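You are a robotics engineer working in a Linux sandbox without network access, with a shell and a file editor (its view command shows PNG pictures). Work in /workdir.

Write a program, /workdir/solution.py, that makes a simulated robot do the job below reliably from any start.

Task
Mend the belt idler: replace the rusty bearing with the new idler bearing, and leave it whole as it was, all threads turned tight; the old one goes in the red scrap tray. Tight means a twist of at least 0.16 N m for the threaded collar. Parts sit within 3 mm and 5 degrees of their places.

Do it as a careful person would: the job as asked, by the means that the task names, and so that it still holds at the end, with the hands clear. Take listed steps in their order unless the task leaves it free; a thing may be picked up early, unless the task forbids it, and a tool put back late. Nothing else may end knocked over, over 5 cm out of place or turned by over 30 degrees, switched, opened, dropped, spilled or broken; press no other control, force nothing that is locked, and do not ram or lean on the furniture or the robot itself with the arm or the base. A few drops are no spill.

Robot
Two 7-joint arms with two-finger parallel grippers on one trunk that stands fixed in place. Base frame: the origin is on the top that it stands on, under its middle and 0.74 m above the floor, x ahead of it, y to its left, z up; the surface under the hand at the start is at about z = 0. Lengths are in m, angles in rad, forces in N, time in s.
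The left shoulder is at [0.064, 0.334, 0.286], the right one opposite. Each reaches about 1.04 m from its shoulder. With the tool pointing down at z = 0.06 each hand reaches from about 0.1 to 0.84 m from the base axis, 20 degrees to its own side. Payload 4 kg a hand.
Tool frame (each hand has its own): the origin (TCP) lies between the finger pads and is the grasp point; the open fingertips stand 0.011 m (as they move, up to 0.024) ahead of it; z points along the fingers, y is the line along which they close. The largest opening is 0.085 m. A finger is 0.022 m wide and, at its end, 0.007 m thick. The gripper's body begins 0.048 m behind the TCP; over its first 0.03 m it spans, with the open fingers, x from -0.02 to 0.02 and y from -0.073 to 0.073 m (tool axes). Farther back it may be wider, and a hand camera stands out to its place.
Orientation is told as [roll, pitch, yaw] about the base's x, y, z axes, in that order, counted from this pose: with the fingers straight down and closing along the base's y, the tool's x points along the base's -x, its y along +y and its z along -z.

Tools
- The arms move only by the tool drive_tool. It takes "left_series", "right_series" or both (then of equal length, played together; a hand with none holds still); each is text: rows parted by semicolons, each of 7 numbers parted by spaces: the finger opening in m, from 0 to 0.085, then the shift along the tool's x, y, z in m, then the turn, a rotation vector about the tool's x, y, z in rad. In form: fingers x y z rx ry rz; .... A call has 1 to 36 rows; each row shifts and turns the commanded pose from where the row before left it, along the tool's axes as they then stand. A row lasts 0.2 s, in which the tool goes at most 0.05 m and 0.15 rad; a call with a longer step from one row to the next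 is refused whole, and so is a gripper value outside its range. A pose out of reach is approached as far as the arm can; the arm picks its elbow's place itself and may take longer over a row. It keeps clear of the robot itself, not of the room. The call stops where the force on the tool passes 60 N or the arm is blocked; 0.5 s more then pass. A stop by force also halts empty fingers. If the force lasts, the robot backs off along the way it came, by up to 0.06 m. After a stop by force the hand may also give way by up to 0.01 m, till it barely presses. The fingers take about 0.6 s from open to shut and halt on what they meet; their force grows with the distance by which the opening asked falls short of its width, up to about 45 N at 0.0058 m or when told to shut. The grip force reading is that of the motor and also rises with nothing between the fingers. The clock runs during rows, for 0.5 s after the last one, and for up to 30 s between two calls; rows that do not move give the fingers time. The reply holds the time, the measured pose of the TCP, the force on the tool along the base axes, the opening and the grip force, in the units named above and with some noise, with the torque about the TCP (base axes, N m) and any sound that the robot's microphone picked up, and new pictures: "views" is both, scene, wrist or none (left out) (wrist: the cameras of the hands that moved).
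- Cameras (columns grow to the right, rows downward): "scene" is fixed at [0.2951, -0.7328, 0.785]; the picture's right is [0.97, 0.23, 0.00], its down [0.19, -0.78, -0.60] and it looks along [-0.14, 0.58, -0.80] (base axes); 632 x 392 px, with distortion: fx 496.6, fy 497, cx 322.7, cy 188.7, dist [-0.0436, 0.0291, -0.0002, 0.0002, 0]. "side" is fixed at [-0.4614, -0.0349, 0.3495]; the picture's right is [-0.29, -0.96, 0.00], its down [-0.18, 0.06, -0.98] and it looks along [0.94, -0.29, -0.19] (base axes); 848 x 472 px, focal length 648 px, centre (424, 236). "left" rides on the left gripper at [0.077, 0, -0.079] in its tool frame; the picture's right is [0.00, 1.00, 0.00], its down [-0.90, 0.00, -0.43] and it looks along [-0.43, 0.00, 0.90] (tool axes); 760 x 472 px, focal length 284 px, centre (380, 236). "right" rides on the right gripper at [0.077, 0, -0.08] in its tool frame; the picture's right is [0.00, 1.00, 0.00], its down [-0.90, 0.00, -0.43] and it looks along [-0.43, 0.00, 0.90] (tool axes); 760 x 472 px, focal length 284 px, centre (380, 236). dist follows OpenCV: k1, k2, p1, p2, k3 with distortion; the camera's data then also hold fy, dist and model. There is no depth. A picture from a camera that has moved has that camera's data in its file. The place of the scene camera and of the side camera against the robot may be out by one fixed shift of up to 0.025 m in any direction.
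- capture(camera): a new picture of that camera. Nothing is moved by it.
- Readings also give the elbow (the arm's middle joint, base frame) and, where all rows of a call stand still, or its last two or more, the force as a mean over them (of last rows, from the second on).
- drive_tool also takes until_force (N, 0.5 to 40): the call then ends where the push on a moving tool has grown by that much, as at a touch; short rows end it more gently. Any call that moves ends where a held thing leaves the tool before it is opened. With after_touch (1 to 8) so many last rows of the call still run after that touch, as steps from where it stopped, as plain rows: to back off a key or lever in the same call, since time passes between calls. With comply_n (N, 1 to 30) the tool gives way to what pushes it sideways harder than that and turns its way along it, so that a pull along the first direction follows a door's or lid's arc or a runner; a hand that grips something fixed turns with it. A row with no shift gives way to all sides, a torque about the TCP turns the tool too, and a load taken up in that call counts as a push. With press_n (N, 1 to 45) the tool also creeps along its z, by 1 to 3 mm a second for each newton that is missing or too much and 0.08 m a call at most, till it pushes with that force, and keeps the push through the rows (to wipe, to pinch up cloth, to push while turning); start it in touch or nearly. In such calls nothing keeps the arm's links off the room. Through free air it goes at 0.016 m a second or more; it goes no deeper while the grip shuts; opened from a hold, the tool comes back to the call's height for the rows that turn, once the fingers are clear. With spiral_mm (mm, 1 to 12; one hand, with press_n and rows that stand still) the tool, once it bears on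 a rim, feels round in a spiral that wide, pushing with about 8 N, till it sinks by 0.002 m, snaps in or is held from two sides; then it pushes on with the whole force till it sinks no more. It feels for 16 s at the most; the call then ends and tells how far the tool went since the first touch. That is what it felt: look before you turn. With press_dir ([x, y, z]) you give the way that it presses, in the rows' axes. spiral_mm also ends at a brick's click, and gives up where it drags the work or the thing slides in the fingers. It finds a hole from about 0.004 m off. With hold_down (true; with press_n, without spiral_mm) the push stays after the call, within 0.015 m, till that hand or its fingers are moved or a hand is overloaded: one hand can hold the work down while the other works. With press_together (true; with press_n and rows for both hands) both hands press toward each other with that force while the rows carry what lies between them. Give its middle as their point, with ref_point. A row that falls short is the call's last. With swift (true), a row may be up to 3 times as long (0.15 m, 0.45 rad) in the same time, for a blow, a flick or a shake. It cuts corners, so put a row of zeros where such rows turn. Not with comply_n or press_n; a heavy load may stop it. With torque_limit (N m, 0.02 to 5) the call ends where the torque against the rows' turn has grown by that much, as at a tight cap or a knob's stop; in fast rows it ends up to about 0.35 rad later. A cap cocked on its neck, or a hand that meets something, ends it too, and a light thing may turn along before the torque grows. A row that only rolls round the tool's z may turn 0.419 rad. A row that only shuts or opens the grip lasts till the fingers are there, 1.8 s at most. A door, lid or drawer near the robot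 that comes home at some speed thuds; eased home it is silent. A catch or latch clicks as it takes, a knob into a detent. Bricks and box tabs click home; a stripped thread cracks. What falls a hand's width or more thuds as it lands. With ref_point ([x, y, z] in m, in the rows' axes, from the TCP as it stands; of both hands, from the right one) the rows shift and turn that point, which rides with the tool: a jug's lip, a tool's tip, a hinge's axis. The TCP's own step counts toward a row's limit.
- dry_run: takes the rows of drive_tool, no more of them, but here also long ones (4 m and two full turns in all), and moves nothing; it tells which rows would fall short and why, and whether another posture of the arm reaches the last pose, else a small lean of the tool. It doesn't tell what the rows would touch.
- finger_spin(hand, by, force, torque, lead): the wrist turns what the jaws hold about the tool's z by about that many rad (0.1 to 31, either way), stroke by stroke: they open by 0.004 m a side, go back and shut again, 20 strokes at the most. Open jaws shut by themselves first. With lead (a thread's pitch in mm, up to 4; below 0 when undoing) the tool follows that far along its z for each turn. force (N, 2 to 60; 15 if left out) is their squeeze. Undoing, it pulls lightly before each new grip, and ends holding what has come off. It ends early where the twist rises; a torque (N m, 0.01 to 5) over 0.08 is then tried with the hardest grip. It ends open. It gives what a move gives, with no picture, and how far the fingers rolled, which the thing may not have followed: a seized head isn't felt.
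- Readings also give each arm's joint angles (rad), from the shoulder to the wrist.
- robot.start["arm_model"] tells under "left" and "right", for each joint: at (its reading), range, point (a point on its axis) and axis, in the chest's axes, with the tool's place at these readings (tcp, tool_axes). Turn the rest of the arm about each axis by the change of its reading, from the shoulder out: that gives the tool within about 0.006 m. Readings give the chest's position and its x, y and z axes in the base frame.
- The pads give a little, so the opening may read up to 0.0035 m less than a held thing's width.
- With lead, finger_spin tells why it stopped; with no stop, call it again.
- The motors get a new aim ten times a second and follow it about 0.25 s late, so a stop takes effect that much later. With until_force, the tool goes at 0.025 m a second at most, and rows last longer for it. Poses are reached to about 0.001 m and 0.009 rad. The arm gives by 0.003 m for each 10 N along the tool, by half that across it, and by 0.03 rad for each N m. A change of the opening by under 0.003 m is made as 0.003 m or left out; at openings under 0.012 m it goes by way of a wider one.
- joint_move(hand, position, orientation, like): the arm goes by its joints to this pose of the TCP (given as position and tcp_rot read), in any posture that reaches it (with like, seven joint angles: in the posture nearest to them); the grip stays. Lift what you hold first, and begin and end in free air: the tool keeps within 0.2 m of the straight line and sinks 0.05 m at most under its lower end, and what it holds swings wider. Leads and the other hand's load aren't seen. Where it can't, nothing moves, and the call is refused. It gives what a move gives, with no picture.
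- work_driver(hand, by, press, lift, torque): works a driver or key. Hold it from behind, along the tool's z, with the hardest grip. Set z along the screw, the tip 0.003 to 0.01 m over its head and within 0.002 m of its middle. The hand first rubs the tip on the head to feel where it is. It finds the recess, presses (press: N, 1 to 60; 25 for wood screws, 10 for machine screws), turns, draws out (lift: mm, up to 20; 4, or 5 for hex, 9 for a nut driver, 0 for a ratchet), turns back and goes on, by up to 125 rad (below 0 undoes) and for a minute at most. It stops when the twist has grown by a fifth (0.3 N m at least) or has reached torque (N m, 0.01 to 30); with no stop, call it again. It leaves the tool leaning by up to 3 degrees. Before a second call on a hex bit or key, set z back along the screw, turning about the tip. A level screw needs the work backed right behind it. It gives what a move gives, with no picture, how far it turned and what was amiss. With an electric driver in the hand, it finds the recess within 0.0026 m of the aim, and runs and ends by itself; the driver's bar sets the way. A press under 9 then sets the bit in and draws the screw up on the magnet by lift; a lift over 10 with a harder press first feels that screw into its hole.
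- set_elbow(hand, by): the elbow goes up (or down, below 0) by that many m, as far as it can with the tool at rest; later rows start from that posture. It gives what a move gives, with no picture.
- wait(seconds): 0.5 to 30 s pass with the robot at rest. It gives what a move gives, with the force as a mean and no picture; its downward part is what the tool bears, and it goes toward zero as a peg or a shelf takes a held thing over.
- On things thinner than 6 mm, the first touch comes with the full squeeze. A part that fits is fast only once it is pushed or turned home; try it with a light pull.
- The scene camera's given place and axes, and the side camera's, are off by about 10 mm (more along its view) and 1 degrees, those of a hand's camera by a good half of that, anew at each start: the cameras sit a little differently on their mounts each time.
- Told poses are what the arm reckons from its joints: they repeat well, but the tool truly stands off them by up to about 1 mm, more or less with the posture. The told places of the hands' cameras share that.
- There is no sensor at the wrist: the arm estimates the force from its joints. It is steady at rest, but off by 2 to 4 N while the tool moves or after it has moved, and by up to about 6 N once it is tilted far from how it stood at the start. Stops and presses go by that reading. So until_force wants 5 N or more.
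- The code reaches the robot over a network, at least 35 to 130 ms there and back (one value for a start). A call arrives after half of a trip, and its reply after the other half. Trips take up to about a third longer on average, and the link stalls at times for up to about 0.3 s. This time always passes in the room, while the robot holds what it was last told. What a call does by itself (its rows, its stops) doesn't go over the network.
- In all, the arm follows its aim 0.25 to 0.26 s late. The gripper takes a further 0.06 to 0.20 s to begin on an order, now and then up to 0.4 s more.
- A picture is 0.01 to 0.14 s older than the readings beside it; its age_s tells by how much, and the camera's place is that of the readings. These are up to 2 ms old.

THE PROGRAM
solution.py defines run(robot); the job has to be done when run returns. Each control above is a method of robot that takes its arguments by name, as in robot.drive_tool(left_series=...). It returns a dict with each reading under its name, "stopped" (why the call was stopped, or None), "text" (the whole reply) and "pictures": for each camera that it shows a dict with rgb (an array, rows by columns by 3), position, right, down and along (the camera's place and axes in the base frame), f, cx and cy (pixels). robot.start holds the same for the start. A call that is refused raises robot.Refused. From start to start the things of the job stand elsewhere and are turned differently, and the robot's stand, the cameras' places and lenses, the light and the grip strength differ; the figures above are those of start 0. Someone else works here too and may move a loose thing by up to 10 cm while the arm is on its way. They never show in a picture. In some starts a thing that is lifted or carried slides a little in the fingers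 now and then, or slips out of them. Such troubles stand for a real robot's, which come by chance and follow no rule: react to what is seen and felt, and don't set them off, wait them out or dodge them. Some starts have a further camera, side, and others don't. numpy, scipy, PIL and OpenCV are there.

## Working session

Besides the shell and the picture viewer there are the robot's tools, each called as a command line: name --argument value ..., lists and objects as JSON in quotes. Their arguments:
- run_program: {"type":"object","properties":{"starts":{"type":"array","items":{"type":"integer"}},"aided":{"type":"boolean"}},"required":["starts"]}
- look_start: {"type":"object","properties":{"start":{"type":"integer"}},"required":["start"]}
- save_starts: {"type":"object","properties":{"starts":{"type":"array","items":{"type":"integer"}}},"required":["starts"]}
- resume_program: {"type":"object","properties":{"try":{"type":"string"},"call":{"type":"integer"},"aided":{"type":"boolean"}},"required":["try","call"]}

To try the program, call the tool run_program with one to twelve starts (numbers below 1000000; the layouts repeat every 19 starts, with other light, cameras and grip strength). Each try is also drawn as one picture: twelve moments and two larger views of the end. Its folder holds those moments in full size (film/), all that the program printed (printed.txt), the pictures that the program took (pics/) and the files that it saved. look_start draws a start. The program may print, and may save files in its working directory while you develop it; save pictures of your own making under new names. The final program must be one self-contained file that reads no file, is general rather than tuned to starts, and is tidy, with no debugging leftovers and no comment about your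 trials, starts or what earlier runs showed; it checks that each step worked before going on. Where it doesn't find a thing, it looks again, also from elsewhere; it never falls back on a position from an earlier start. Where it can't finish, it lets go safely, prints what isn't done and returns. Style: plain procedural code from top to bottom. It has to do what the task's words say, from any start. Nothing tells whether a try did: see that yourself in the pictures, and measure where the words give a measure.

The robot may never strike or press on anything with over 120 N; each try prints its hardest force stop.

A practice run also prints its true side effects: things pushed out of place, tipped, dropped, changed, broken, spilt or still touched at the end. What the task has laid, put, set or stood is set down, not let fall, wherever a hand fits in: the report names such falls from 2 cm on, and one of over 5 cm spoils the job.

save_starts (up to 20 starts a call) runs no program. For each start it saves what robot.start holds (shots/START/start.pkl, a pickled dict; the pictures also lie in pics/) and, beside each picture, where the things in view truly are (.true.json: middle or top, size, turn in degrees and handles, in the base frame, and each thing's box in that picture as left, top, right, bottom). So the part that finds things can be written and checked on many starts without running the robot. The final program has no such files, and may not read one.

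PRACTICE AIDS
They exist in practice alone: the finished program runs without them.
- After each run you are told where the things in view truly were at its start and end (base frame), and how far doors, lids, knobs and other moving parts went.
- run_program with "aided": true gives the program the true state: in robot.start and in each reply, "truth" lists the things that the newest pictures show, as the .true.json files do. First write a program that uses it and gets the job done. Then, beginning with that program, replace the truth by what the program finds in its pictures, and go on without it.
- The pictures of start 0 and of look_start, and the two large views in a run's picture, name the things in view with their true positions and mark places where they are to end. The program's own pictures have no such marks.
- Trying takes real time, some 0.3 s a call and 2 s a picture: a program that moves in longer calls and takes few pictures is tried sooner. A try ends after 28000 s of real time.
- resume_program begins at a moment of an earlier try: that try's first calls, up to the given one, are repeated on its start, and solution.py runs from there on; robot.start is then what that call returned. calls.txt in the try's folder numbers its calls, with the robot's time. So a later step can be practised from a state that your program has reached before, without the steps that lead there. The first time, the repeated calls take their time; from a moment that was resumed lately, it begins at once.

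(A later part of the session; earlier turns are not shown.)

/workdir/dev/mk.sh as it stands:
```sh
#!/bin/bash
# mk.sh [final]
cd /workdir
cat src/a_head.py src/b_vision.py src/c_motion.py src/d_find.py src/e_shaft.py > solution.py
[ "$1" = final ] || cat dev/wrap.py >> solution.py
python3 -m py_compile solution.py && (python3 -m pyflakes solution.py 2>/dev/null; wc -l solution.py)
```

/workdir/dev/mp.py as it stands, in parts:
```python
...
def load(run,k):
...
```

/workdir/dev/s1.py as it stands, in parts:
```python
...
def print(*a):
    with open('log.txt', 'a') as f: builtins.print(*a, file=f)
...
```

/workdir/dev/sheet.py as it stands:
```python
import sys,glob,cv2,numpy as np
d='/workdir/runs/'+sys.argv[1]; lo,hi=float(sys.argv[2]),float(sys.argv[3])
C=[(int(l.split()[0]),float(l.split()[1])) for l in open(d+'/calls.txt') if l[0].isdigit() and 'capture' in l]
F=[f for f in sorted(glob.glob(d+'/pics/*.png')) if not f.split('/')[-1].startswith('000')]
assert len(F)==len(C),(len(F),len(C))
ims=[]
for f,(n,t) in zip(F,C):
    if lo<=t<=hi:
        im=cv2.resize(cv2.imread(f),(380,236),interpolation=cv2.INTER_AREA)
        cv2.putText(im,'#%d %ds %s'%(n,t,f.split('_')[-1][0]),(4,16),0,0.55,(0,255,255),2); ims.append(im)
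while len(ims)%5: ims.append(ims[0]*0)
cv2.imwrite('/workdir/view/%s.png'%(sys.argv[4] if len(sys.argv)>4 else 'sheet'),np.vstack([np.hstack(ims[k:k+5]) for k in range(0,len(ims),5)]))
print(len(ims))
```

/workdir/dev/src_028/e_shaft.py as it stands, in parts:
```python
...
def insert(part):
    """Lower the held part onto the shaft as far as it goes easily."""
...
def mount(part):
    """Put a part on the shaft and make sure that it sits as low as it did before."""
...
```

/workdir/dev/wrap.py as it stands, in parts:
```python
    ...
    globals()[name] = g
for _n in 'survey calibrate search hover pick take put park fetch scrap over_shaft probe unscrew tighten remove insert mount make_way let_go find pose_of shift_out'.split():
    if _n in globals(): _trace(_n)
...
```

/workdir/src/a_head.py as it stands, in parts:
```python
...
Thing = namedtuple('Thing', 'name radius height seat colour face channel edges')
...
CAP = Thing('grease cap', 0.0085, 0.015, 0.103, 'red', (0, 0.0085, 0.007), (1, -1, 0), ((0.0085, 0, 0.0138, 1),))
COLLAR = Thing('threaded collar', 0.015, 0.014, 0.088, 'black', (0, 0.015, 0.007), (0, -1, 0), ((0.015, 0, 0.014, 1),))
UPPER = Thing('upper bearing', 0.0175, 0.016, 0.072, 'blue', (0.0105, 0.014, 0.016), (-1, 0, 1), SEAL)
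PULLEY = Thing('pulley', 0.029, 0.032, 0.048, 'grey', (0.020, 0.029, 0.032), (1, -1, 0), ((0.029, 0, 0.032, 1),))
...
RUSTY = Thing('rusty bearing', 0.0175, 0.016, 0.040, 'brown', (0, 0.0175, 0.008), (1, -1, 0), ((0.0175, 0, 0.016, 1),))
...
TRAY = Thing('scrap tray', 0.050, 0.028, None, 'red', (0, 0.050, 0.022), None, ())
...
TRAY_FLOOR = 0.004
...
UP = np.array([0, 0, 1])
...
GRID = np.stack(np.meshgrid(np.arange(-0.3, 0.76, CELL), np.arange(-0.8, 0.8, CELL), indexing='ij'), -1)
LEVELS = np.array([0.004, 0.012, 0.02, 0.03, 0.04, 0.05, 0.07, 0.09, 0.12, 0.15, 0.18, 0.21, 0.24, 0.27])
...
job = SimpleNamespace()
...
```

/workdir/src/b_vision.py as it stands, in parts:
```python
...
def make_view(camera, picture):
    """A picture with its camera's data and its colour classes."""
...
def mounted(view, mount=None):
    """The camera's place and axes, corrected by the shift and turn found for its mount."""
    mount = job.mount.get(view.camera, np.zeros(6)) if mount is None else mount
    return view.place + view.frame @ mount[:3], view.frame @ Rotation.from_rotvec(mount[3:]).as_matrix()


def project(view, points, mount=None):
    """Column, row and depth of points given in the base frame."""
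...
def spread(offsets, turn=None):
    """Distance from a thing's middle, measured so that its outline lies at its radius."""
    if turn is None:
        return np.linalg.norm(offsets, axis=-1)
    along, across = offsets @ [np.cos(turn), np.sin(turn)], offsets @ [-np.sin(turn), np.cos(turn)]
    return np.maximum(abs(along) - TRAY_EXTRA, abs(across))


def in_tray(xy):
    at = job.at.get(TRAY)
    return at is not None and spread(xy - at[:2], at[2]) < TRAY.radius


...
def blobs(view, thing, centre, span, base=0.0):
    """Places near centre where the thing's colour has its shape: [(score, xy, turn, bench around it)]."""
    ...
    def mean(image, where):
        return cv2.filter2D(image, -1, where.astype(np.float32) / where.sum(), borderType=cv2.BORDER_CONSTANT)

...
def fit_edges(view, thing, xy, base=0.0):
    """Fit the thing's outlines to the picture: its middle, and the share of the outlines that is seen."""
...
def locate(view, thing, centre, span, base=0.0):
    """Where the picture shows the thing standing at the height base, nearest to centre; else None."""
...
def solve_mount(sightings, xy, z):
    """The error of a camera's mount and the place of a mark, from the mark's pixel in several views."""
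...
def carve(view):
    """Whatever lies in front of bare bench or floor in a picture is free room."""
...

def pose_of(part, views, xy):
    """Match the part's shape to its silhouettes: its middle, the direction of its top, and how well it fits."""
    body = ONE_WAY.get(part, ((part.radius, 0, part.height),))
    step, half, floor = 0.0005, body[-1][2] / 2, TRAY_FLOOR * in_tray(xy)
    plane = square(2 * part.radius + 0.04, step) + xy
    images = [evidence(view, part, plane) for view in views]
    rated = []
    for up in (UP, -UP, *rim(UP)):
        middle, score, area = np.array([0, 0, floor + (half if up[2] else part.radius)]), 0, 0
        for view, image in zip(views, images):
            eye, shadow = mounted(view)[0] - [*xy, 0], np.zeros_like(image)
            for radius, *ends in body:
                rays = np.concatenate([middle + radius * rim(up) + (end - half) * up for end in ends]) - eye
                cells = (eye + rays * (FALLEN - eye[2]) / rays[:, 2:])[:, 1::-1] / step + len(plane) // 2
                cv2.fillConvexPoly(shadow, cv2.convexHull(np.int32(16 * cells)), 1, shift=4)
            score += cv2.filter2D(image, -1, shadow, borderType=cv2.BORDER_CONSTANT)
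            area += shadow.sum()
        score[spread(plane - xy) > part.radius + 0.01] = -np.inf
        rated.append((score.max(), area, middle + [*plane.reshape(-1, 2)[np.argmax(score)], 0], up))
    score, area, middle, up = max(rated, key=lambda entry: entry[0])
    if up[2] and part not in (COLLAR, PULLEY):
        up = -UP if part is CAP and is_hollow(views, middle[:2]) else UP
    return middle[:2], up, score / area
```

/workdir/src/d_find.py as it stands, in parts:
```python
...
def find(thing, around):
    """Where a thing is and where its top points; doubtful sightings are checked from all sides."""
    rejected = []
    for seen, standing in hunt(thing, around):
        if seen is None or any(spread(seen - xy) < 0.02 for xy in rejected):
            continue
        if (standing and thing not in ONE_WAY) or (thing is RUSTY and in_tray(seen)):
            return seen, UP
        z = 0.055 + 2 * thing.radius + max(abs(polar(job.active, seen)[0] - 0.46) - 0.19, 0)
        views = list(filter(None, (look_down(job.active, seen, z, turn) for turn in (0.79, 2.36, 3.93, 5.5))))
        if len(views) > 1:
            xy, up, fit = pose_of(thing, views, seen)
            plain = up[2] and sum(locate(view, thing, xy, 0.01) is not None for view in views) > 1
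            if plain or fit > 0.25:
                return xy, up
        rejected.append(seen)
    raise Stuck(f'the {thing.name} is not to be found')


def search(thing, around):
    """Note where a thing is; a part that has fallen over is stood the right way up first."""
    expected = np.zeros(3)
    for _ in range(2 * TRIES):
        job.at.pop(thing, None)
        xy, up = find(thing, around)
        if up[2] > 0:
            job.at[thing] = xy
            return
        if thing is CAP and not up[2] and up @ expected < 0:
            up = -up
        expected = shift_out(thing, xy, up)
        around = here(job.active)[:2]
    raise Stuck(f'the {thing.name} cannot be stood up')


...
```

```bash
cd /workdir; cat > dev/t16.py <<'EOF'
import sys; sys.path.insert(0,'/workdir/dev')
from mp import *
import glob,json
def pics(run):
    d='/workdir/runs/'+run
    C=[(int(l.split()[0]),float(l.split()[1])) for l in open(d+'/calls.txt') if l[0].isdigit() and 'capture' in l]
    F=[f for f in sorted(glob.glob(d+'/pics/*.png')) if not f.split('/')[-1].startswith('000')]
    out={}
    for f,(n,t) in zip(F,C):
        p=json.load(open(f[:-3]+'json')); p['rgb']=cv2.imread(f)[...,::-1].copy()
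        out[n]=make_view(f.split('_')[-1][:-4],p)
    return out
def recal(V,xy):
    S=[]; top=CAP.seat+CAP.height
    for v in list(V.values())[4:11]:
        seen=locate(v,CAP,xy,0.05,CAP.seat)
        if seen is not None:
            S.append((v,project(v,np.append(seen,top))[:2])); job.mount[v.camera],xy,miss=solve_mount(S,xy,top)
    job.axis=xy; job.main=v.camera
if __name__=='__main__':
    print(open(sorted(glob.glob('/workdir/runs/034_start111/pics/*.json'))[8]).read()[:500])
    V=pics('034_start111'); job.mount={}; job.at={}
    recal(V,np.array([0.18,0.06])); print(job.axis,job.mount)
    job.free=np.zeros((len(LEVELS),*GRID.shape[:2]),bool); job.bench=job.free[:1].copy()
    for n,v in V.items():
        if n<=338: carve(v)
    job.at={TRAY:np.array([0.246,-0.095,np.radians(100)]),CAP:np.array([0.279,0.049]),RUSTY:np.array([0.248,-0.094])}
    c=np.array([0.357,0.076])
    for n in (318,322,326,330,334,338):
        v=V[n]; B=[b for b in blobs(v,COLLAR,c,0.03)]
        print(n,np.round(mounted(v)[0],3),[(round(float(b[0]),2),np.round(1e3*(b[1]-c)),round(float(b[3]),2),fit_edges(v,COLLAR,b[1])[1].__round__(2)) for b in B],locate(v,COLLAR,c,0.03))
    print(pose_of(COLLAR,[V[334],V[338]],c))
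    ims=[]
    for n in (318,322,326,330,334,338):
        v=V[n]; u,w,_=project(v,np.array([*c,0.007])); u,w=int(u),int(w)
        crop=lambda a:cv2.resize(a[w-40:w+40,u-40:u+40],(300,300),interpolation=cv2.INTER_NEAREST)
        m=np.stack([v.colours['black'],v.colours['green'],v.colours['dark']],-1).astype(np.uint8)*255
        ims.append(np.vstack([crop(np.clip(v.rgb[...,::-1]*2.5,0,255).astype(np.uint8)),crop(m)]))
    cv2.imwrite('/workdir/view/vw.png',np.hstack(ims))
EOF
python3 dev/t16.py
```

```text
{"position": [0.1992, 0.1305, 0.3772], "right": [0.9618, -0.2739, -0.0019], "down": [-0.2463, -0.8676, 0.432], "along": [-0.1199, -0.415, -0.9019], "f": 283.9, "cx": 380.0, "cy": 236.0, "age_s": 0.033}
[0.18106974 0.05885982] {'right': array([-4.22122198e-05,  5.08863916e-03, -9.07830133e-03,  1.06162444e-03,
       -1.49823871e-03,  8.84133303e-04])}
318 [0.293 0.194 0.155] [(0.96, array([ 1., -3.]), 1.0, np.float64(0.0))] None
322 [0.309 0.189 0.398] [(0.69, array([3., 1.]), 1.0, np.float64(1.0))] [0.35819017 0.07685803]
326 [0.372 0.002 0.398] [(0.69, array([ 2., -1.]), 1.0, np.float64(0.96))] [0.35798286 0.07480178]
330 [0.434 0.088 0.306] [(0.7, array([ 0., -1.]), 1.0, np.float64(1.0))] [0.35822361 0.07529484]
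334 [0.347 0.151 0.369] [(0.61, array([2., 0.]), 1.0, np.float64(1.0))] [0.35829399 0.07592677]
338 [0.284 0.064 0.296] [(0.74, array([3., 0.]), 1.0, np.float64(1.0))] [0.35863719 0.07558942]
(array([0.3605, 0.076 ]), array([ 0,  0, -1]), np.float32(0.9718589))
```

View /workdir/view/vw.png

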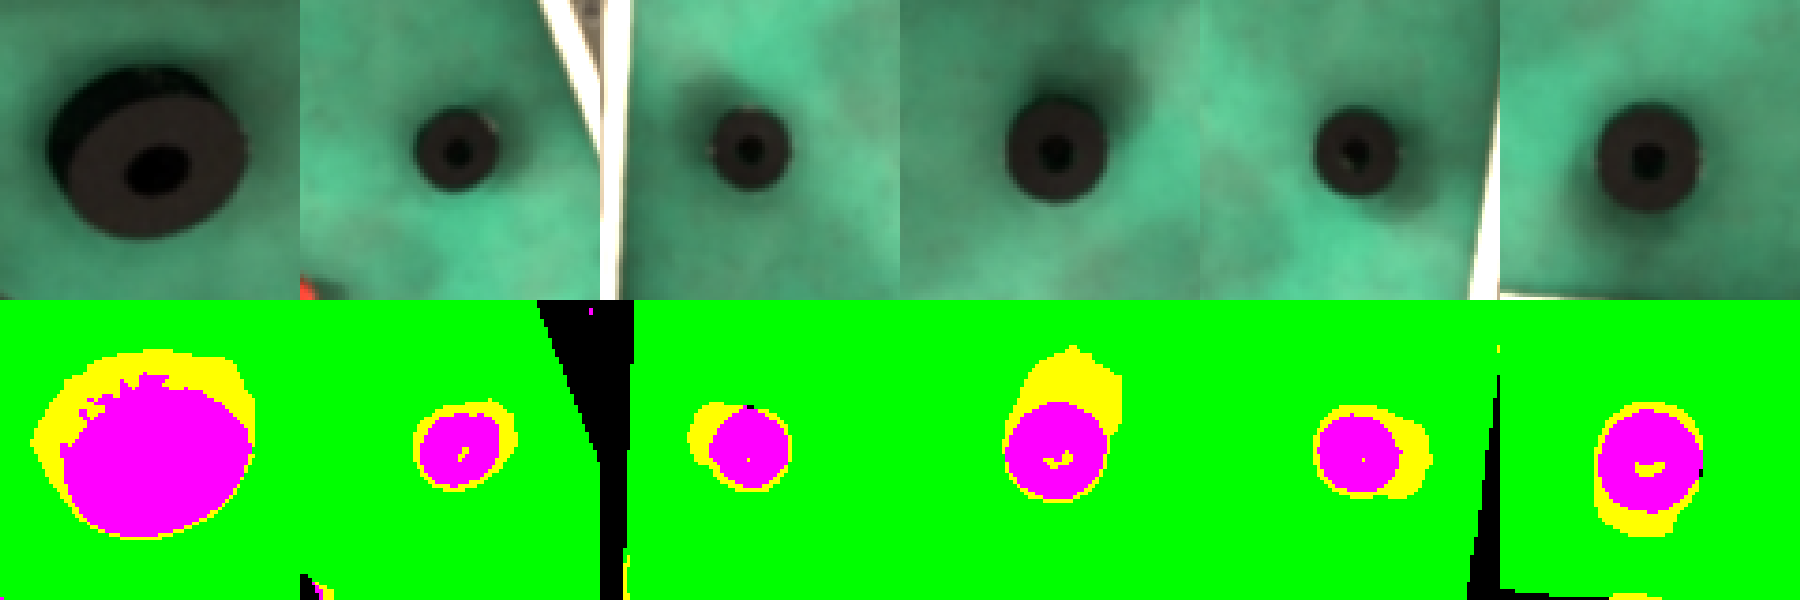

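```bash
cd /workdir; python3 dev/sheet.py 029_start109 455 705 s1; python3 dev/sheet.py 029_start105 330 680 s2
```

```text
15
15
```

View /workdir/view/s1.png

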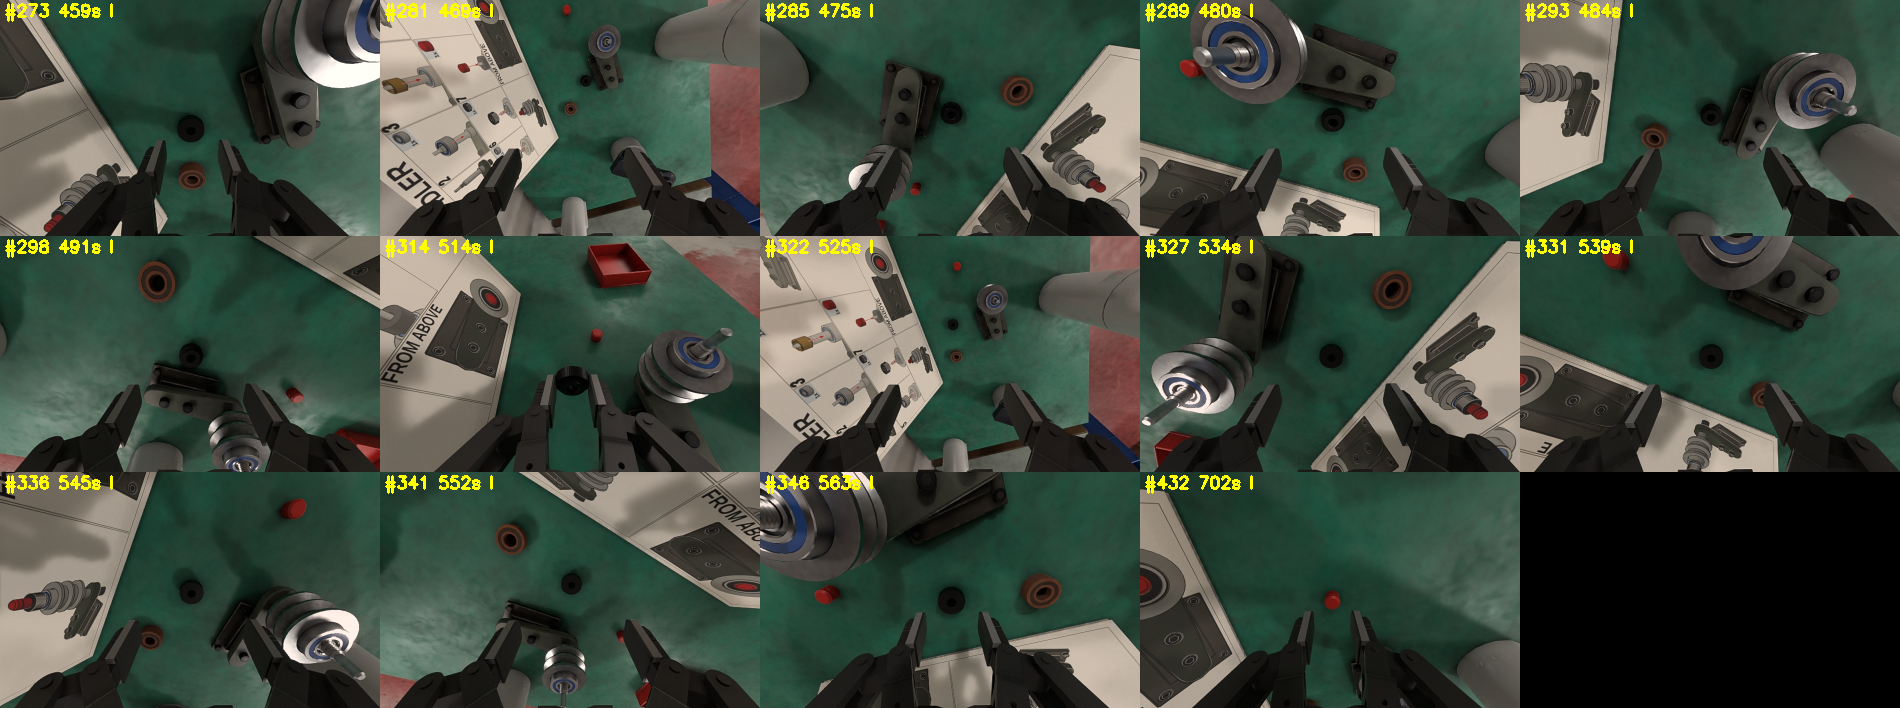

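View /workdir/view/s2.png

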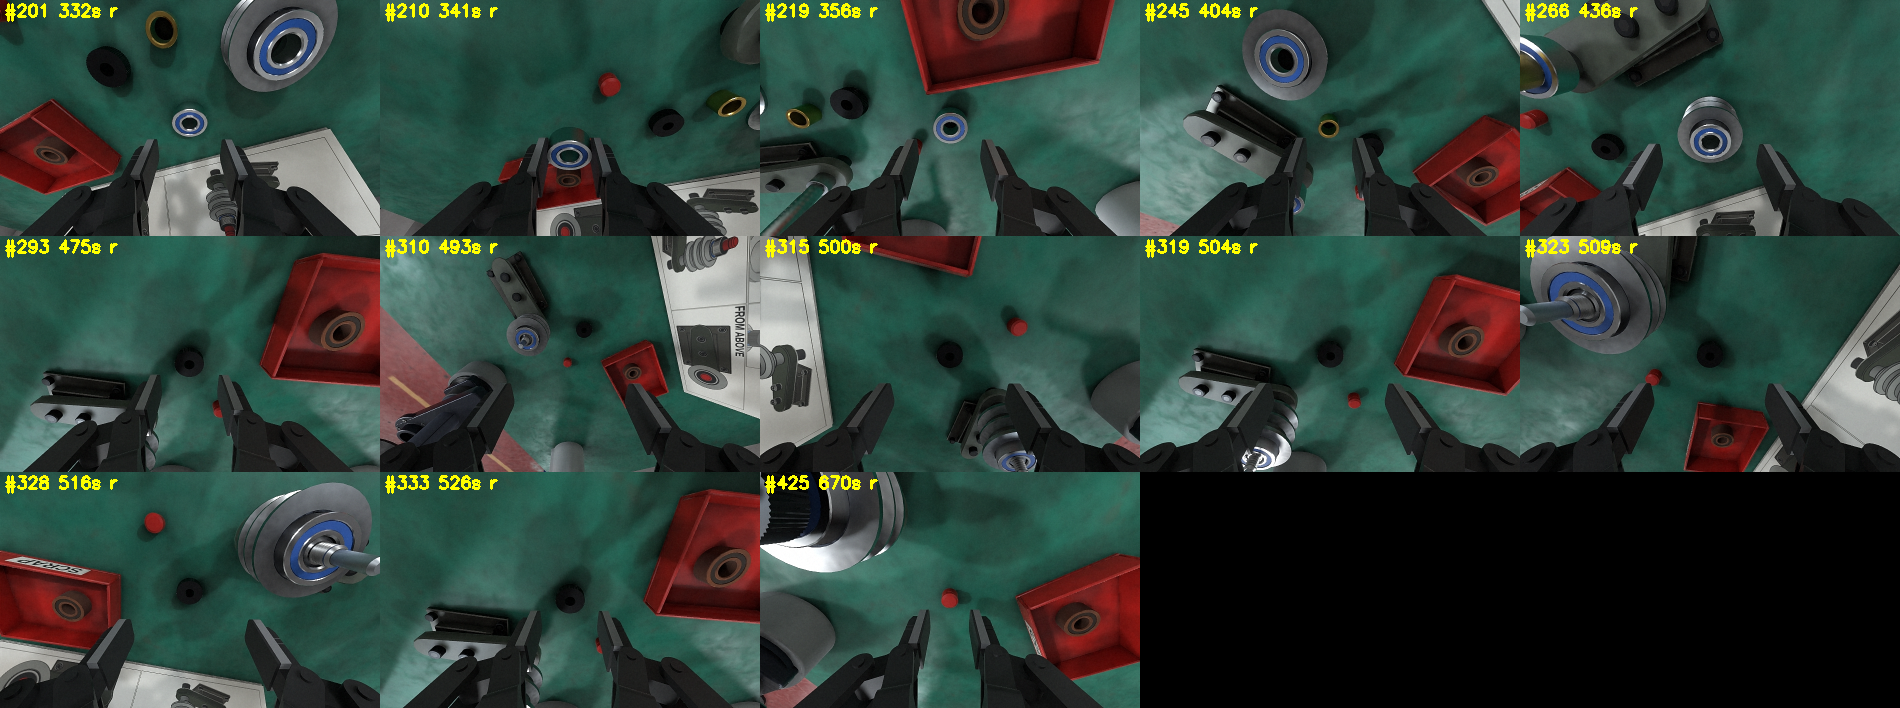

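```bash
cd /workdir; cat > dev/t17.py <<'EOF'
# collar outline model: share and error against view angle
import sys; sys.path.insert(0,'/workdir/dev')
from mp import *
import glob
from multiprocessing import Pool
def one(f):
    V=pickle.load(open(f,'rb')); R=[]
    for p in V:
        if p['hand'] not in p['mount'] or not p['truth'] or p['held']: continue
        T=[t for t in p['truth'] if t['name']=='threaded collar' and t['centre'][2]<0.009 and t['tilt']==0]
        if not T: continue
        c=np.array(T[0]['centre'][:2]); job.mount=p['mount']; job.at={}
        v=make_view(p['hand'],dict(p,rgb=cv2.imdecode(p['rgb'],1)))
        B=blobs(v,COLLAR,c,0.01)
        if not B or B[0][0]<0.6 or B[0][3]<0.8: continue
        e=mounted(v)[0]; row=[spread(e[:2]-c)/e[2],e[2]]
        for low in (0,0.002,0.004):
            xy,sh=fit_edges(v,COLLAR._replace(edges=((0.015,low,0.014,1),)),B[0][1]); row+=[sh,1e3*spread(xy-c)]
        R.append(row)
    return R
if __name__=='__main__':
    R=np.array(sum(Pool(6).map(one,sorted(glob.glob('/workdir/runs/02[0-8]*/views.pkl'))),[]))
    for a,b in ((0,0.35),(0.35,0.6),(0.6,0.85),(0.85,1.2),(1.2,3)):
        S=R[(R[:,0]>=a)&(R[:,0]<b)&(R[:,1]<0.22)]
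        if len(S): print(a,b,len(S),' | '.join('ok %.2f err %.2f'%((S[:,k]>0.68).mean(),np.mean(S[S[:,k]>0.68,k+1])) for k in (2,4,6)))
EOF
nproc; time python3 dev/t17.py
cat > dev/t18.py <<'EOF'
# which way up, against camera height
import sys; sys.path.insert(0,'/workdir/dev')
from mp import *
import glob,re,itertools
from multiprocessing import Pool
def one(f):
    run=f.split('/')[-2]; L=open(f[:-9]+'log.txt').read(); out=[]
    for m in re.finditer(r'> pose_of (collar|pulley) \(view,view(,view)?(,\.\.4)?\)',L):
        n=2+bool(m.group(2))+bool(m.group(3)); k=int(re.findall(r'pic (\d+)',L[:m.start()])[-1])
        V=pickle.load(open(f,'rb')); part=COLLAR if m.group(1)=='collar' else PULLEY
        T=[t for p in V[k-n+1:k+1] for t in p['truth'] or [] if m.group(1) in t['name']]
        if not T or 5<T[0]['tilt']<175 or T[0]['centre'][2]>0.03: continue
        load(run,k); views=job.views[k-n+1:]; c=np.array(T[0]['centre'][:2]); job.at.pop(part,None)
        if spread(mounted(views[0])[0][:2]-c)>0.15: continue
        out.append('%s %s tilt %d h %s all %d pairs %s'%(run,m.group(1),T[0]['tilt'],np.round([mounted(v)[0][2] for v in views],2),pose_of(part,views,c)[1][2],[int(pose_of(part,list(p),c)[1][2]) for p in itertools.combinations(views,2)]))
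    return out
if __name__=='__main__':
    for o in Pool(6).map(one,sorted(glob.glob('/workdir/runs/02[2-8]*/views.pkl'))):
        for l in o: print(l)
EOF
time python3 dev/t18.py
```

```text
2
0 0.35 47 ok 1.00 err 1.32 | ok 1.00 err 1.26 | ok 1.00 err 1.21
0.35 0.6 153 ok 1.00 err 1.33 | ok 1.00 err 1.16 | ok 1.00 err 1.07
0.6 0.85 67 ok 0.81 err 2.00 | ok 1.00 err 1.61 | ok 1.00 err 1.50
0.85 1.2 50 ok 0.60 err 2.54 | ok 0.92 err 1.59 | ok 1.00 err 1.68
1.2 3 15 ok 0.13 err 1.15 | ok 0.80 err 1.64 | ok 1.00 err 1.86
024_start41 collar tilt 0 h [0.16 0.16 0.16 0.16] all 1 pairs [1, 1, 1, 1, 1, 1]
024_start50 collar tilt 0 h [0.17 0.17 0.17] all 1 pairs [-1, 1, 1]
024_start50 pulley tilt 180 h [0.2 0.2 0.2 0.2] all -1 pairs [-1, -1, -1, -1, -1, -1]
024_start55 collar tilt 180 h [0.17 0.18 0.3  0.18] all -1 pairs [-1, -1, -1, -1, -1, -1]
024_start55 collar tilt 0 h [0.17 0.3  0.17 0.17] all 1 pairs [1, 1, 1, 1, 1, 1]
024_start55 collar tilt 0 h [0.18 0.17 0.18 0.17] all 1 pairs [1, 1, 1, 1, 1, 1]
025_start40 pulley tilt 0 h [0.2 0.2 0.2 0.2] all 1 pairs [1, 1, 1, 1, 1, 1]
025_start40 collar tilt 0 h [0.17 0.17 0.17 0.17] all 1 pairs [1, -1, -1, 1, 1, 1]
025_start41 collar tilt 0 h [0.19 0.16 0.19 0.16] all 1 pairs [1, 1, 1, 1, 1, 1]
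025_start41 pulley tilt 0 h [0.19 0.19 0.19] all 1 pairs [1, 1, 1]
025_start46 collar tilt 0 h [0.17 0.3  0.17 0.17] all 1 pairs [1, 1, 1, 1, 1, 1]
025_start46 pulley tilt 180 h [0.39 0.39 0.39 0.31] all -1 pairs [-1, -1, -1, -1, -1, -1]
025_start50 pulley tilt 0 h [0.2 0.2 0.2 0.2] all 1 pairs [1, 1, 1, 1, 1, 1]
025_start50 collar tilt 0 h [0.17 0.17 0.17 0.17] all 1 pairs [1, 1, 1, 1, 1, 1]
025_start52 pulley tilt 0 h [0.2  0.2  0.19 0.2 ] all 1 pairs [1, 1, 1, 1, 1, 1]
025_start52 pulley tilt 180 h [0.39 0.34 0.39 0.34] all -1 pairs [-1, -1, -1, -1, -1, -1]
025_start52 pulley tilt 0 h [0.2  0.2  0.19 0.29] all 1 pairs [1, 1, -1, 1, 1, 1]
026_start5 collar tilt 0 h [0.16 0.21 0.16 0.21] all 1 pairs [1, 1, 1, 1, 1, 1]
027_start62 collar tilt 0 h [0.22 0.17 0.22 0.23] all 1 pairs [1, 1, 1, 1, 1, 1]
028_start61 collar tilt 0 h [0.17 0.17 0.17 0.17] all 1 pairs [1, 1, 1, 1, 1, 1]
real	0m21.563s
user	0m38.135s
sys	0m1.265s

real	4m9.610s
user	7m44.660s
sys	0m14.439s
```

```bash
cd /workdir; sed -i 's/((0.015, 0, 0.014, 1),))/((0.015, 0.004, 0.014, 1),))/' src/a_head.py; grep -n '^COLLAR' src/a_head.py; cat > dev/t19.py <<'EOF'
import sys; sys.path.insert(0,'/workdir/dev')
from t16 import *
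import glob,re,itertools
def dz(views,c):
    A=[];b=[]
    for v in views:
        xy,sh=fit_edges(v,COLLAR,c)
        if sh<0.5: continue
        e=mounted(v)[0]; t=(xy-e[:2])/(e[2]-0.009)
        A+=[[1,0,t[0]],[0,1,t[1]]]; b+=list(xy)
    return np.linalg.lstsq(np.array(A),np.array(b),rcond=None)[0][2]*1e3 if len(b)>2 else np.nan
def show(name,views,c):
    print(name,'h',np.round([mounted(v)[0][2] for v in views],2),'dz %.1f'%dz(views,c),'pairs',np.round([dz(p,c) for p in itertools.combinations(views,2)],1))
for f in sorted(glob.glob('/workdir/runs/02[2-8]*/views.pkl')):
    run=f.split('/')[-2]; L=open(f[:-9]+'log.txt').read()
    for m in re.finditer(r'> pose_of (collar) \(view,view(,view)?(,\.\.4)?\)',L):
        n=2+bool(m.group(2))+bool(m.group(3)); k=int(re.findall(r'pic (\d+)',L[:m.start()])[-1])
        V=pickle.load(open(f,'rb')); P=V[k-n+1:k+1]
        T=[t for p in P for t in p['truth'] or [] if 'collar' in t['name']]
        if not T or 5<T[0]['tilt']<175 or T[0]['centre'][2]>0.03: continue
        job.mount=V[k]['mount']; views=[make_view(p['hand'],dict(p,rgb=cv2.imdecode(p['rgb'],1))) for p in P]; c=np.array(T[0]['centre'][:2])
        if spread(mounted(views[0])[0][:2]-c)<0.15: show('%s %3d'%(run,T[0]['tilt']),views,c)
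for run,ax,groups in (('034_start111',(0.18,0.06),((334,338),(322,326,330,334,338),(417,422,427))),('029_start109',(0.226,-0.255),((285,289,293,298),(327,331,336,341))),('029_start105',(0.18,0.06),((315,319,323,328),))):
    V=pics(run); job.mount={}; job.at={}; recal(V,np.array(ax))
    for g in groups:
        views=[V[n] for n in g]; e,F=mounted(views[-1]); c=(e+F[:,2]*(0.009-e[2])/F[2,2])[:2]
        c=np.array([0.357,0.076]) if 338 in g else locate(views[-1],COLLAR,c,0.06)
        show(run+'   0',views,c)
EOF
time python3 dev/t19.py
```

```text
19:COLLAR = Thing('threaded collar', 0.015, 0.014, 0.088, 'black', (0, 0.015, 0.007), (0, -1, 0), ((0.015, 0.004, 0.014, 1),))
024_start41   0 h [0.16 0.16 0.16 0.16] dz -0.4 pairs [-0.6 -0.2  0.1 -1.  -0.6 -0.2]
024_start50   0 h [0.17 0.17 0.17] dz -0.1 pairs [-0.6 -0.1  0.3]
024_start55 180 h [0.17 0.18 0.3  0.18] dz -3.2 pairs [-3.4 -3.6 -3.  -1.8 -2.9 -4.6]
024_start55   0 h [0.17 0.3  0.17 0.17] dz 0.2 pairs [ 0.7  0.1  0.5 -0.6  0.3  0.2]
024_start55   0 h [0.18 0.17 0.18 0.17] dz 0.4 pairs [0.2 0.4 0.3 0.5 0.3 0.4]
025_start40   0 h [0.17 0.17 0.17 0.17] dz 0.4 pairs [0.4 0.4 0.  0.7 0.4 0.4]
025_start41   0 h [0.19 0.16 0.19 0.16] dz 0.2 pairs [ 0.4  0.3  0.4 -0.3  0.1  0.2]
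025_start46   0 h [0.17 0.3  0.17 0.17] dz -0.1 pairs [-0.3 -0.1  0.1 -0.3 -0.2 -0. ]
025_start50   0 h [0.17 0.17 0.17 0.17] dz 0.5 pairs [0.5 0.4 0.5 0.3 0.5 0.5]
026_start5   0 h [0.16 0.21 0.16 0.21] dz 0.2 pairs [ 0.4  0.1 -0.4  0.1  0.2  0.5]
027_start62   0 h [0.22 0.17 0.22 0.23] dz 0.4 pairs [ 0.5 -0.3 -0.   0.   0.9  0.9]
028_start61   0 h [0.17 0.17 0.17 0.17] dz 0.2 pairs [ 0.5  0.   0.4  0.1  0.3 -0.3]
034_start111   0 h [0.37 0.3 ] dz -1.5 pairs [-1.5]
034_start111   0 h [0.4  0.4  0.31 0.37 0.3 ] dz -3.0 pairs [-5.3 -3.4 -7.2 -4.6 -3.  -4.1 -0.8 -2.3 -0.6 -1.5]
034_start111   0 h [0.17 0.17 0.17] dz 0.5 pairs [0.4 0.4 0.6]
029_start109   0 h [0.18 0.17 0.18 0.17] dz -3.7 pairs [-3.8 -3.8 -3.3 -3.5 -3.5 -4.1]
029_start109   0 h [0.17 0.17 0.17 0.2 ] dz 0.2 pairs [0.2 0.2 0.5 0.1 0.2 0.1]
029_start105   0 h [0.16 0.16 0.16 0.16] dz -0.0 pairs [-0.1  0.   0.9 -0.3 -0.1 -0.6]
real	0m8.143s
user	0m7.386s
sys	0m0.671s
```

```bash
cd /workdir; cp -r src dev/src_029; sed -i 's/((0.015, 0.004, 0.014, 1),))/((0.015, 0, 0.014, 1),))/' dev/src_029/a_head.py; python3 - <<'EOF'
p='src/a_head.py'; s=open(p).read()
old="COLLAR = Thing('threaded collar', 0.015, 0.014, 0.088, 'black', (0, 0.015, 0.007), (0, -1, 0), ((0.015, 0.004, 0.014, 1),))"
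new="""COLLAR = Thing('threaded collar', 0.015, 0.014, 0.088, 'black', (0, 0.015, 0.007), (0, -1, 0),
               ((0.015, 0.004, 0.014, 1),))"""
assert old in s; open(p,'w').write(s.replace(old,new))

p='src/b_vision.py'; s=open(p).read()
old='''def pose_of(part, views, xy):'''
new='''def collar_top(views, xy):
    """Where the standing collar's top points, told by the height of its outline; None without two close views."""
    rows = []
    for view in views:
        eye = mounted(view)[0]
        middle, share = fit_edges(view, COLLAR, xy, TRAY_FLOOR * in_tray(xy))
        if share > 0.5 and eye[2] < 0.25:
            rows.extend(np.column_stack([np.eye(2), (middle - eye[:2]) / eye[2], middle]))
    if len(rows) < 4:
        return None
    rows = np.array(rows)
    rise = np.linalg.lstsq(rows[:, :3], rows[:, 3], rcond=None)[0][2]
    return UP if rise > -0.0018 else -UP


def pose_of(part, views, xy):'''
assert old in s; open(p,'w').write(s.replace(old,new))

p='src/d_find.py'; s=open(p).read()
old='''            if plain or fit > 0.25:
                return xy, up
'''
new='''            if plain or fit > 0.25:
                return xy, (collar_top(views, xy) if thing is COLLAR and up[2] else up)
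'''
assert old in s; s=s.replace(old,new)
old='''    """Note where a thing is; a part that has fallen over is stood the right way up first."""'''
new='''    """Note where a thing is; a fallen part is stood up first, and one that is hard to see is moved into the open."""'''
assert old in s; s=s.replace(old,new)
old='''        if up[2] > 0:
            job.at[thing] = xy
            return
'''
new='''        if up is None:
            up = UP
        elif up[2] > 0:
            job.at[thing] = xy
            return
'''
assert old in s; s=s.replace(old,new)
open(p,'w').write(s)
EOF
sed -i 's/find pose_of shift_out/find pose_of collar_top shift_out/' dev/wrap.py
sed -i "s/'dz %.1f'%dz(views,c),'pairs',.*/'dz %.1f'%dz(views,c),collar_top(views,c))/; s/^for f in sorted/job.at={}\nfor f in sorted/" dev/t19.py; python3 dev/t19.py; cat dev/x21.py; cat dev/dr.py; dev/mk.sh; awk 'length>120' src/*.py
```

```text
024_start41   0 h [0.16 0.16 0.16 0.16] dz -0.4 [0 0 1]
024_start50   0 h [0.17 0.17 0.17] dz -0.1 [0 0 1]
024_start55 180 h [0.17 0.18 0.3  0.18] dz -3.2 [ 0  0 -1]
024_start55   0 h [0.17 0.3  0.17 0.17] dz 0.2 [0 0 1]
024_start55   0 h [0.18 0.17 0.18 0.17] dz 0.4 [0 0 1]
025_start40   0 h [0.17 0.17 0.17 0.17] dz 0.4 [0 0 1]
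025_start41   0 h [0.19 0.16 0.19 0.16] dz 0.2 [0 0 1]
025_start46   0 h [0.17 0.3  0.17 0.17] dz -0.1 [0 0 1]
025_start50   0 h [0.17 0.17 0.17 0.17] dz 0.5 [0 0 1]
026_start5   0 h [0.16 0.21 0.16 0.21] dz 0.2 [0 0 1]
027_start62   0 h [0.22 0.17 0.22 0.23] dz 0.4 [0 0 1]
028_start61   0 h [0.17 0.17 0.17 0.17] dz 0.2 [0 0 1]
034_start111   0 h [0.37 0.3 ] dz -1.5 None
034_start111   0 h [0.4  0.4  0.31 0.37 0.3 ] dz -3.0 None
034_start111   0 h [0.17 0.17 0.17] dz 0.5 [0 0 1]
029_start109   0 h [0.18 0.17 0.18 0.17] dz -3.7 [ 0  0 -1]
029_start109   0 h [0.17 0.17 0.17 0.2 ] dz 0.2 [0 0 1]
029_start105   0 h [0.16 0.16 0.16 0.16] dz -0.0 [0 0 1]

def _run(robot):
    begin(robot); find_work()
    for part in STACK: remove(part)
    hand=job.main
    rng=np.random.default_rng(int(1e6*abs(job.axis[0]))%1000)
    k0=rng.integers(5)
    for k in range(7):
        part=(CAP,COLLAR,SPACER,NEW,PULLEY)[(k+k0)%5]
        try:
            fetch(part)
            if not over_shaft(part,load=part): continue
            xy=next(free_places(part,False)); f=rng.uniform(0.1,0.8)
            goal=here(hand); goal[:2]+=f*(xy-job.axis)
            drive(hand,rows_along(hand,[goal]))
            off=spread(here(hand)[:2]-job.axis)
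            set_jaws(hand,wide(part))
            look(hand); _log('EXP drop',part.name,'off %.3f'%off,_tr())
            search(part,here(hand)[:2])
            look(hand); _log('EXP done',part.name,_fmt(job.at[part]),_tr())
        except Stuck as e:
            _log('EXP stuck',e); break
    let_go()
import sys,re,glob
key={'grease':'cap','threaded':'col','spacer':'bea','new':'idl','pulley':'pul'}
for f in sorted(glob.glob('/workdir/runs/%s*/log.txt'%sys.argv[1])):
    print('==',f.split('/')[-2],end=''); k=None
    for l in open(f):
        s=l.strip(); w=s.split()
        if not w: continue
        if s.startswith('EXP drop'):
            k=key[w[2]]; print('\n',w[2][:6],re.search(r'off (\S+)',s)[1],end=' ')
        if k is None: continue
        if s.startswith('#') and ' pic ' in s: tr=re.findall(k+r'\(([^)]*)\)',s); pic=w[2]
        if s.startswith('< find'): print('| true',tr[:1],' '.join(w[2:]).replace('0000','').replace('00 ',' '),end=' ')
        if s.startswith('< pose_of'): print('q@%s=%s'%(pic,s.split(',')[-1][:4]),end=' ')
        if s.startswith('< closed'): print('c'+w[2][:4],end=' ')
        if s.startswith('< pick') and w[2]=='False': print('MISS',end=' ')
        if s.startswith('EXP done'): print('DONE',tr[:1],end='')
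        if s.startswith('EXP stuck'): print(s,tr[:1],pic,end='')
        if 'passed its limit' in s or 'Error' in s: print(s[:80],end='')
    print()
1199 solution.py
```

```bash
cd /workdir; sed -e 's/for part in STACK: remove(part)/for part in STACK[:2]: remove(part)/' -e 's/part=(CAP,COLLAR,SPACER,NEW,PULLEY)\[(k+k0)%5\]/part=COLLAR/' -e 's/f=rng.uniform(0.1,0.8)/f=rng.uniform(0.4,1.3)/' dev/x21.py > dev/x23.py; dev/mk.sh; cat dev/x23.py >> solution.py; python3 -m py_compile solution.py
```

```text
1199 solution.py
```

run_program --starts '[111,109,100,116]' --aided true

```text
start 111: the program ran to its end; ended at 627 s after 463 calls; force stops 0; side effects: id nut was dropped, not set down; picture: runs/037_start111/film.png
truly, at the start (base frame, m): idler bearing middle [0.074, 0.045, 0.008], turned -7.0 degrees; idler pulley middle [0.18, 0.06, 0.064], turned -90.0 degrees; idler bearing middle [0.18, 0.06, 0.08], turned -90.0 degrees; threaded collar middle [0.18, 0.06, 0.095], turned -90.0 degrees; grease cap middle [0.18, 0.06, 0.111], turned -90.0 degrees; red scrap tray top [0.246, -0.095, 0.004], turned 100.0 degrees; leaflet middle [0.496, 0.149, 0.133], turned -86.0 degrees; scrap tray middle [0.246, -0.095, 0.014], turned 100.0 degrees
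truly, at the end (base frame, m): idler bearing middle [0.074, 0.045, 0.008], turned -7.0 degrees; idler pulley middle [0.18, 0.06, 0.064], turned -90.0 degrees; idler bearing middle [0.18, 0.06, 0.08], turned -90.0 degrees; threaded collar middle [0.307, 0.119, 0.007], turned 169.0 degrees; grease cap middle [0.279, 0.048, 0.008], turned -26.0 degrees; red scrap tray top [0.246, -0.095, 0.004], turned 100.0 degrees; leaflet middle [0.496, 0.149, 0.133], turned -86.0 degrees; scrap tray middle [0.246, -0.095, 0.014], turned 100.0 degrees

start 109: the program ran to its end; ended at 759 s after 557 calls; force stops 0; side effects: id nut was dropped, not set down; picture: runs/037_start109/film.png
truly, at the start (base frame, m): idler bearing middle [0.326, -0.195, 0.008], turned -5.0 degrees; idler pulley middle [0.226, -0.255, 0.064], turned -45.0 degrees; idler bearing middle [0.226, -0.255, 0.08], turned -45.0 degrees; threaded collar middle [0.226, -0.255, 0.095], turned -45.0 degrees; grease cap middle [0.226, -0.255, 0.111], turned -45.0 degrees; red scrap tray top [0.389, -0.488, 0.004], turned -45.0 degrees; leaflet middle [0.436, -0.07, 0.133], turned -51.0 degrees; scrap tray middle [0.389, -0.488, 0.014], turned -45.0 degrees
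truly, at the end (base frame, m): idler bearing middle [0.326, -0.195, 0.008], turned -5.0 degrees; idler pulley middle [0.226, -0.255, 0.064], turned -45.0 degrees; idler bearing middle [0.226, -0.255, 0.08], turned -45.0 degrees; threaded collar middle [0.249, -0.121, 0.007], turned -94.0 degrees; grease cap middle [0.32, -0.289, 0.008], turned -24.0 degrees; red scrap tray top [0.389, -0.488, 0.004], turned -45.0 degrees; leaflet middle [0.436, -0.069, 0.133], turned -51.0 degrees; scrap tray middle [0.389, -0.488, 0.014], turned -45.0 degrees

start 100: the program ran to its end; ended at 207 s after 145 calls; force stops 0; side effects: none; picture: runs/037_start100/film.png
truly, at the start (base frame, m): idler bearing middle [0.188, -0.327, 0.008], turned 77.0 degrees; idler pulley middle [0.226, -0.255, 0.064], turned -45.0 degrees; idler bearing middle [0.226, -0.255, 0.08], turned -45.0 degrees; threaded collar middle [0.226, -0.255, 0.095], turned -45.0 degrees; grease cap middle [0.226, -0.255, 0.111], turned -45.0 degrees; red scrap tray top [0.389, -0.488, 0.004], turned -45.0 degrees; leaflet middle [0.349, -0.082, 0.133], turned -32.0 degrees; scrap tray middle [0.389, -0.488, 0.014], turned -45.0 degrees
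truly, at the end (base frame, m): idler bearing middle [0.188, -0.327, 0.008], turned 77.0 degrees; idler pulley middle [0.226, -0.255, 0.064], turned -45.0 degrees; idler bearing middle [0.226, -0.255, 0.08], turned -45.0 degrees; threaded collar middle [0.318, -0.214, 0.007], turned -147.0 degrees; grease cap middle [0.32, -0.293, 0.008], turned -24.0 degrees; red scrap tray top [0.389, -0.488, 0.004], turned -45.0 degrees; leaflet middle [0.349, -0.082, 0.133], turned -32.0 degrees; scrap tray middle [0.389, -0.488, 0.014], turned -45.0 degrees
n _run
    fetch(part)
    ~~~~~^^^^^^
  File "solution.py", line 1185, in g
    try: r = f(*a, **k)
             ~^^^^^^^^^
  File "solution.py", line 906, in fetch
    way = take(part)
  File "solution.py", line 1185, in g
    try: r = f(*a, **k)
             ~^^^^^^^^^
  File "solution.py", line 767, in take
    barred, confirmed, aim = set(), False, job.at[part]
                                           ~~~~~~^^^^^^
KeyError: Thing(name='threaded collar', radius=0.015, height=0.014, seat=0.088, colour='black', face=(0, 0.015, 0.007), channel=(0, -1, 0), edges=((0.015, 0.004, 0.014, 1),))

start 116: the program ran to its end; ended at 1005 s after 716 calls; force stops 0; side effects: id nut was dropped, not set down; picture: runs/037_start116/film.png
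truly, at the start (base frame, m): idler bearing middle [0.185, 0.092, 0.008], turned -72.0 degrees; idler pulley middle [0.18, 0.16, 0.064], turned -90.0 degrees; idler bearing middle [0.18, 0.16, 0.08], turned -90.0 degrees; threaded collar middle [0.18, 0.16, 0.095], turned -90.0 degrees; grease cap middle [0.18, 0.16, 0.111], turned -90.0 degrees; rusty bearing middle [0.18, 0.16, 0.048], turned -90.0 degrees; red scrap tray top [0.163, -0.078, 0.004], turned 110.0 degrees; leaflet middle [0.462, 0.213, 0.133], turned -81.0 degrees; scrap tray middle [0.163, -0.078, 0.014], turned 110.0 degrees
truly, at the end (base frame, m): idler bearing middle [0.185, 0.092, 0.008], turned -72.0 degrees; idler pulley middle [0.18, 0.16, 0.064], turned -90.0 degrees; idler bearing middle [0.18, 0.16, 0.08], turned -90.0 degrees; threaded collar middle [0.214, 0.14, 0.007], turned -66.0 degrees; grease cap middle [0.248, 0.031, 0.008], turned -103.0 degrees; rusty bearing middle [0.18, 0.16, 0.048], turned -90.0 degrees; red scrap tray top [0.163, -0.078, 0.004], turned 110.0 degrees; leaflet middle [0.462, 0.213, 0.133], turned -81.0 degrees; scrap tray middle [0.163, -0.078, 0.014], turned 110.0 degrees
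```

```bash
cd /workdir; R=$(ls runs | tail -1 | cut -c1-3); python3 dev/dr.py $R | sed -e 's/q@[0-9]*=[0-9.]* //g' | cut -c1-330; grep -c 'collar_top None' runs/${R}_*/log.txt
```

```text
== 037_start100
== 037_start109
 thread 0.095 | true ['171 -92 7|0'] ([0.1706 -0.0921],[0. 0. 1.]) DONE ['171 -92 7|0']
 thread 0.100 | true ['261 -151 7|0'] ([0.2606 -0.1514],[0. 0. 1.]) DONE ['261 -151 7|0']
 thread 0.139 | true ['314 -104 7|180'] ([0.3147 -0.1041],None) q@41=-1.0 | true [] ([0.3320 -0.1488],None) | true [] ([0.2516 -0.1359],[0. 0. -1.]) | true ['237 -118 7|0'] ([0.2371 -0.1187],[0. 0. 1.]) DONE ['237 -118 7|0']
 thread 0.098 | true ['257 -155 7|0'] ([0.2573 -0.1554],[0. 0. 1.]) DONE ['257 -155 7|0']
 thread 0.083 | true ['267 -148 7|180'] ([0.2668 -0.1490],[0. 0. -1.]) | true ['233 -115 7|0'] ([0.2332 -0.1148],[0. 0. 1.]) DONE ['233 -115 7|0']
 thread 0.157 | true ['253 -103 7|0'] ([0.2534 -0.1037],[0. 0. 1.]) DONE ['253 -103 7|0']
 thread 0.132 | true ['249 -121 7|0'] ([0.2494 -0.1214],[0. 0. 1.]) DONE ['249 -121 7|0']
== 037_start111
 thread 0.077 | true ['271 91 7|0'] ([0.2743 0.0895],[0. 0. 1.]) DONE ['271 91 7|0']
 thread 0.136 | true ['321 128 7|0'] ([0.3234 0.1274],None) | true ['277 122 7|0'] ([0.2802 0.1213],[0. 0. 1.]) DONE ['277 122 7|0']
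 thread 0.131 | true ['294 144 7|0'] ([0.2965 0.1430],[0. 0. 1.]) DONE ['294 144 7|0']
 thread 0.119 | true ['270 122 7|0'] ([0.2726 0.1213],[0. 0. 1.]) DONE ['270 122 7|0']
 thread 0.141 | true ['299 123 7|0'] ([0.3021 0.1225],[0. 0. 1.]) DONE ['299 123 7|0']
 thread 0.054 | true ['258 98 7|180'] ([0.2605 0.0964],[0. 0. -1.]) | true ['284 95 7|0'] ([0.2865 0.0927],[0. 0. 1.]) DONE ['284 95 7|0']
 thread 0.129 | true ['307 119 7|0'] ([0.3097 0.1185],[0. 0. 1.]) DONE ['307 119 7|0']
== 037_start116
 thread 0.118 | true ['259 126 7|0'] ([0.2602 0.1272],[0. 0. 1.]) DONE ['259 126 7|0']
 thread 0.111 | true ['290 225 7|0'] ([0.2901 0.2256],None) | true ['268 112 7|0'] ([0.27 0.1132],[0. 0. 1.]) DONE ['268 112 7|0']| true ['342 52 7|0'] ([0.3435 0.0523],None) | true ['270 111 7|0'] ([0.2708 0.1114],[0. 0. 1.]) 
 thread 0.058 | true ['224 142 7|0'] ([0.2250 0.1428],[0. 0. 1.]) DONE ['224 142 7|0']MISS | true ['221 139 7|0'] ([0.2224 0.1408],[0. 0. 1.]) 
 thread 0.090 | true [] ([0.2650 0.1618],[0. 0. -1.]) | true ['269 77 7|0'] ([0.2699 0.0779],[0. 0. 1.]) DONE ['269 77 7|0']
 thread 0.125 | true [] ([0.3147 0.1096],None) | true ['282 117 7|180'] ([0.2839 0.1187],[0. 0. -1.]) MISS | true [] ([0.2859 0.1177],[0. 0. -1.]) | true ['260 91 7|0'] ([0.2612 0.0912],[0. 0. 1.]) DONE ['260 91 7|0']
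 thread 0.105 | true ['260 133 7|180'] ([0.2609 0.1337],[0. 0. -1.]) | true ['264 90 7|0'] ([0.2647 0.0903],[0. 0. 1.]) DONE ['264 90 7|0']
 thread 0.046 | true ['214 140 7|0'] ([0.2153 0.1412],[0. 0. 1.]) DONE ['214 140 7|0']
runs/037_start100/log.txt:0
runs/037_start109/log.txt:2
runs/037_start111/log.txt:1
runs/037_start116/log.txt:3
```

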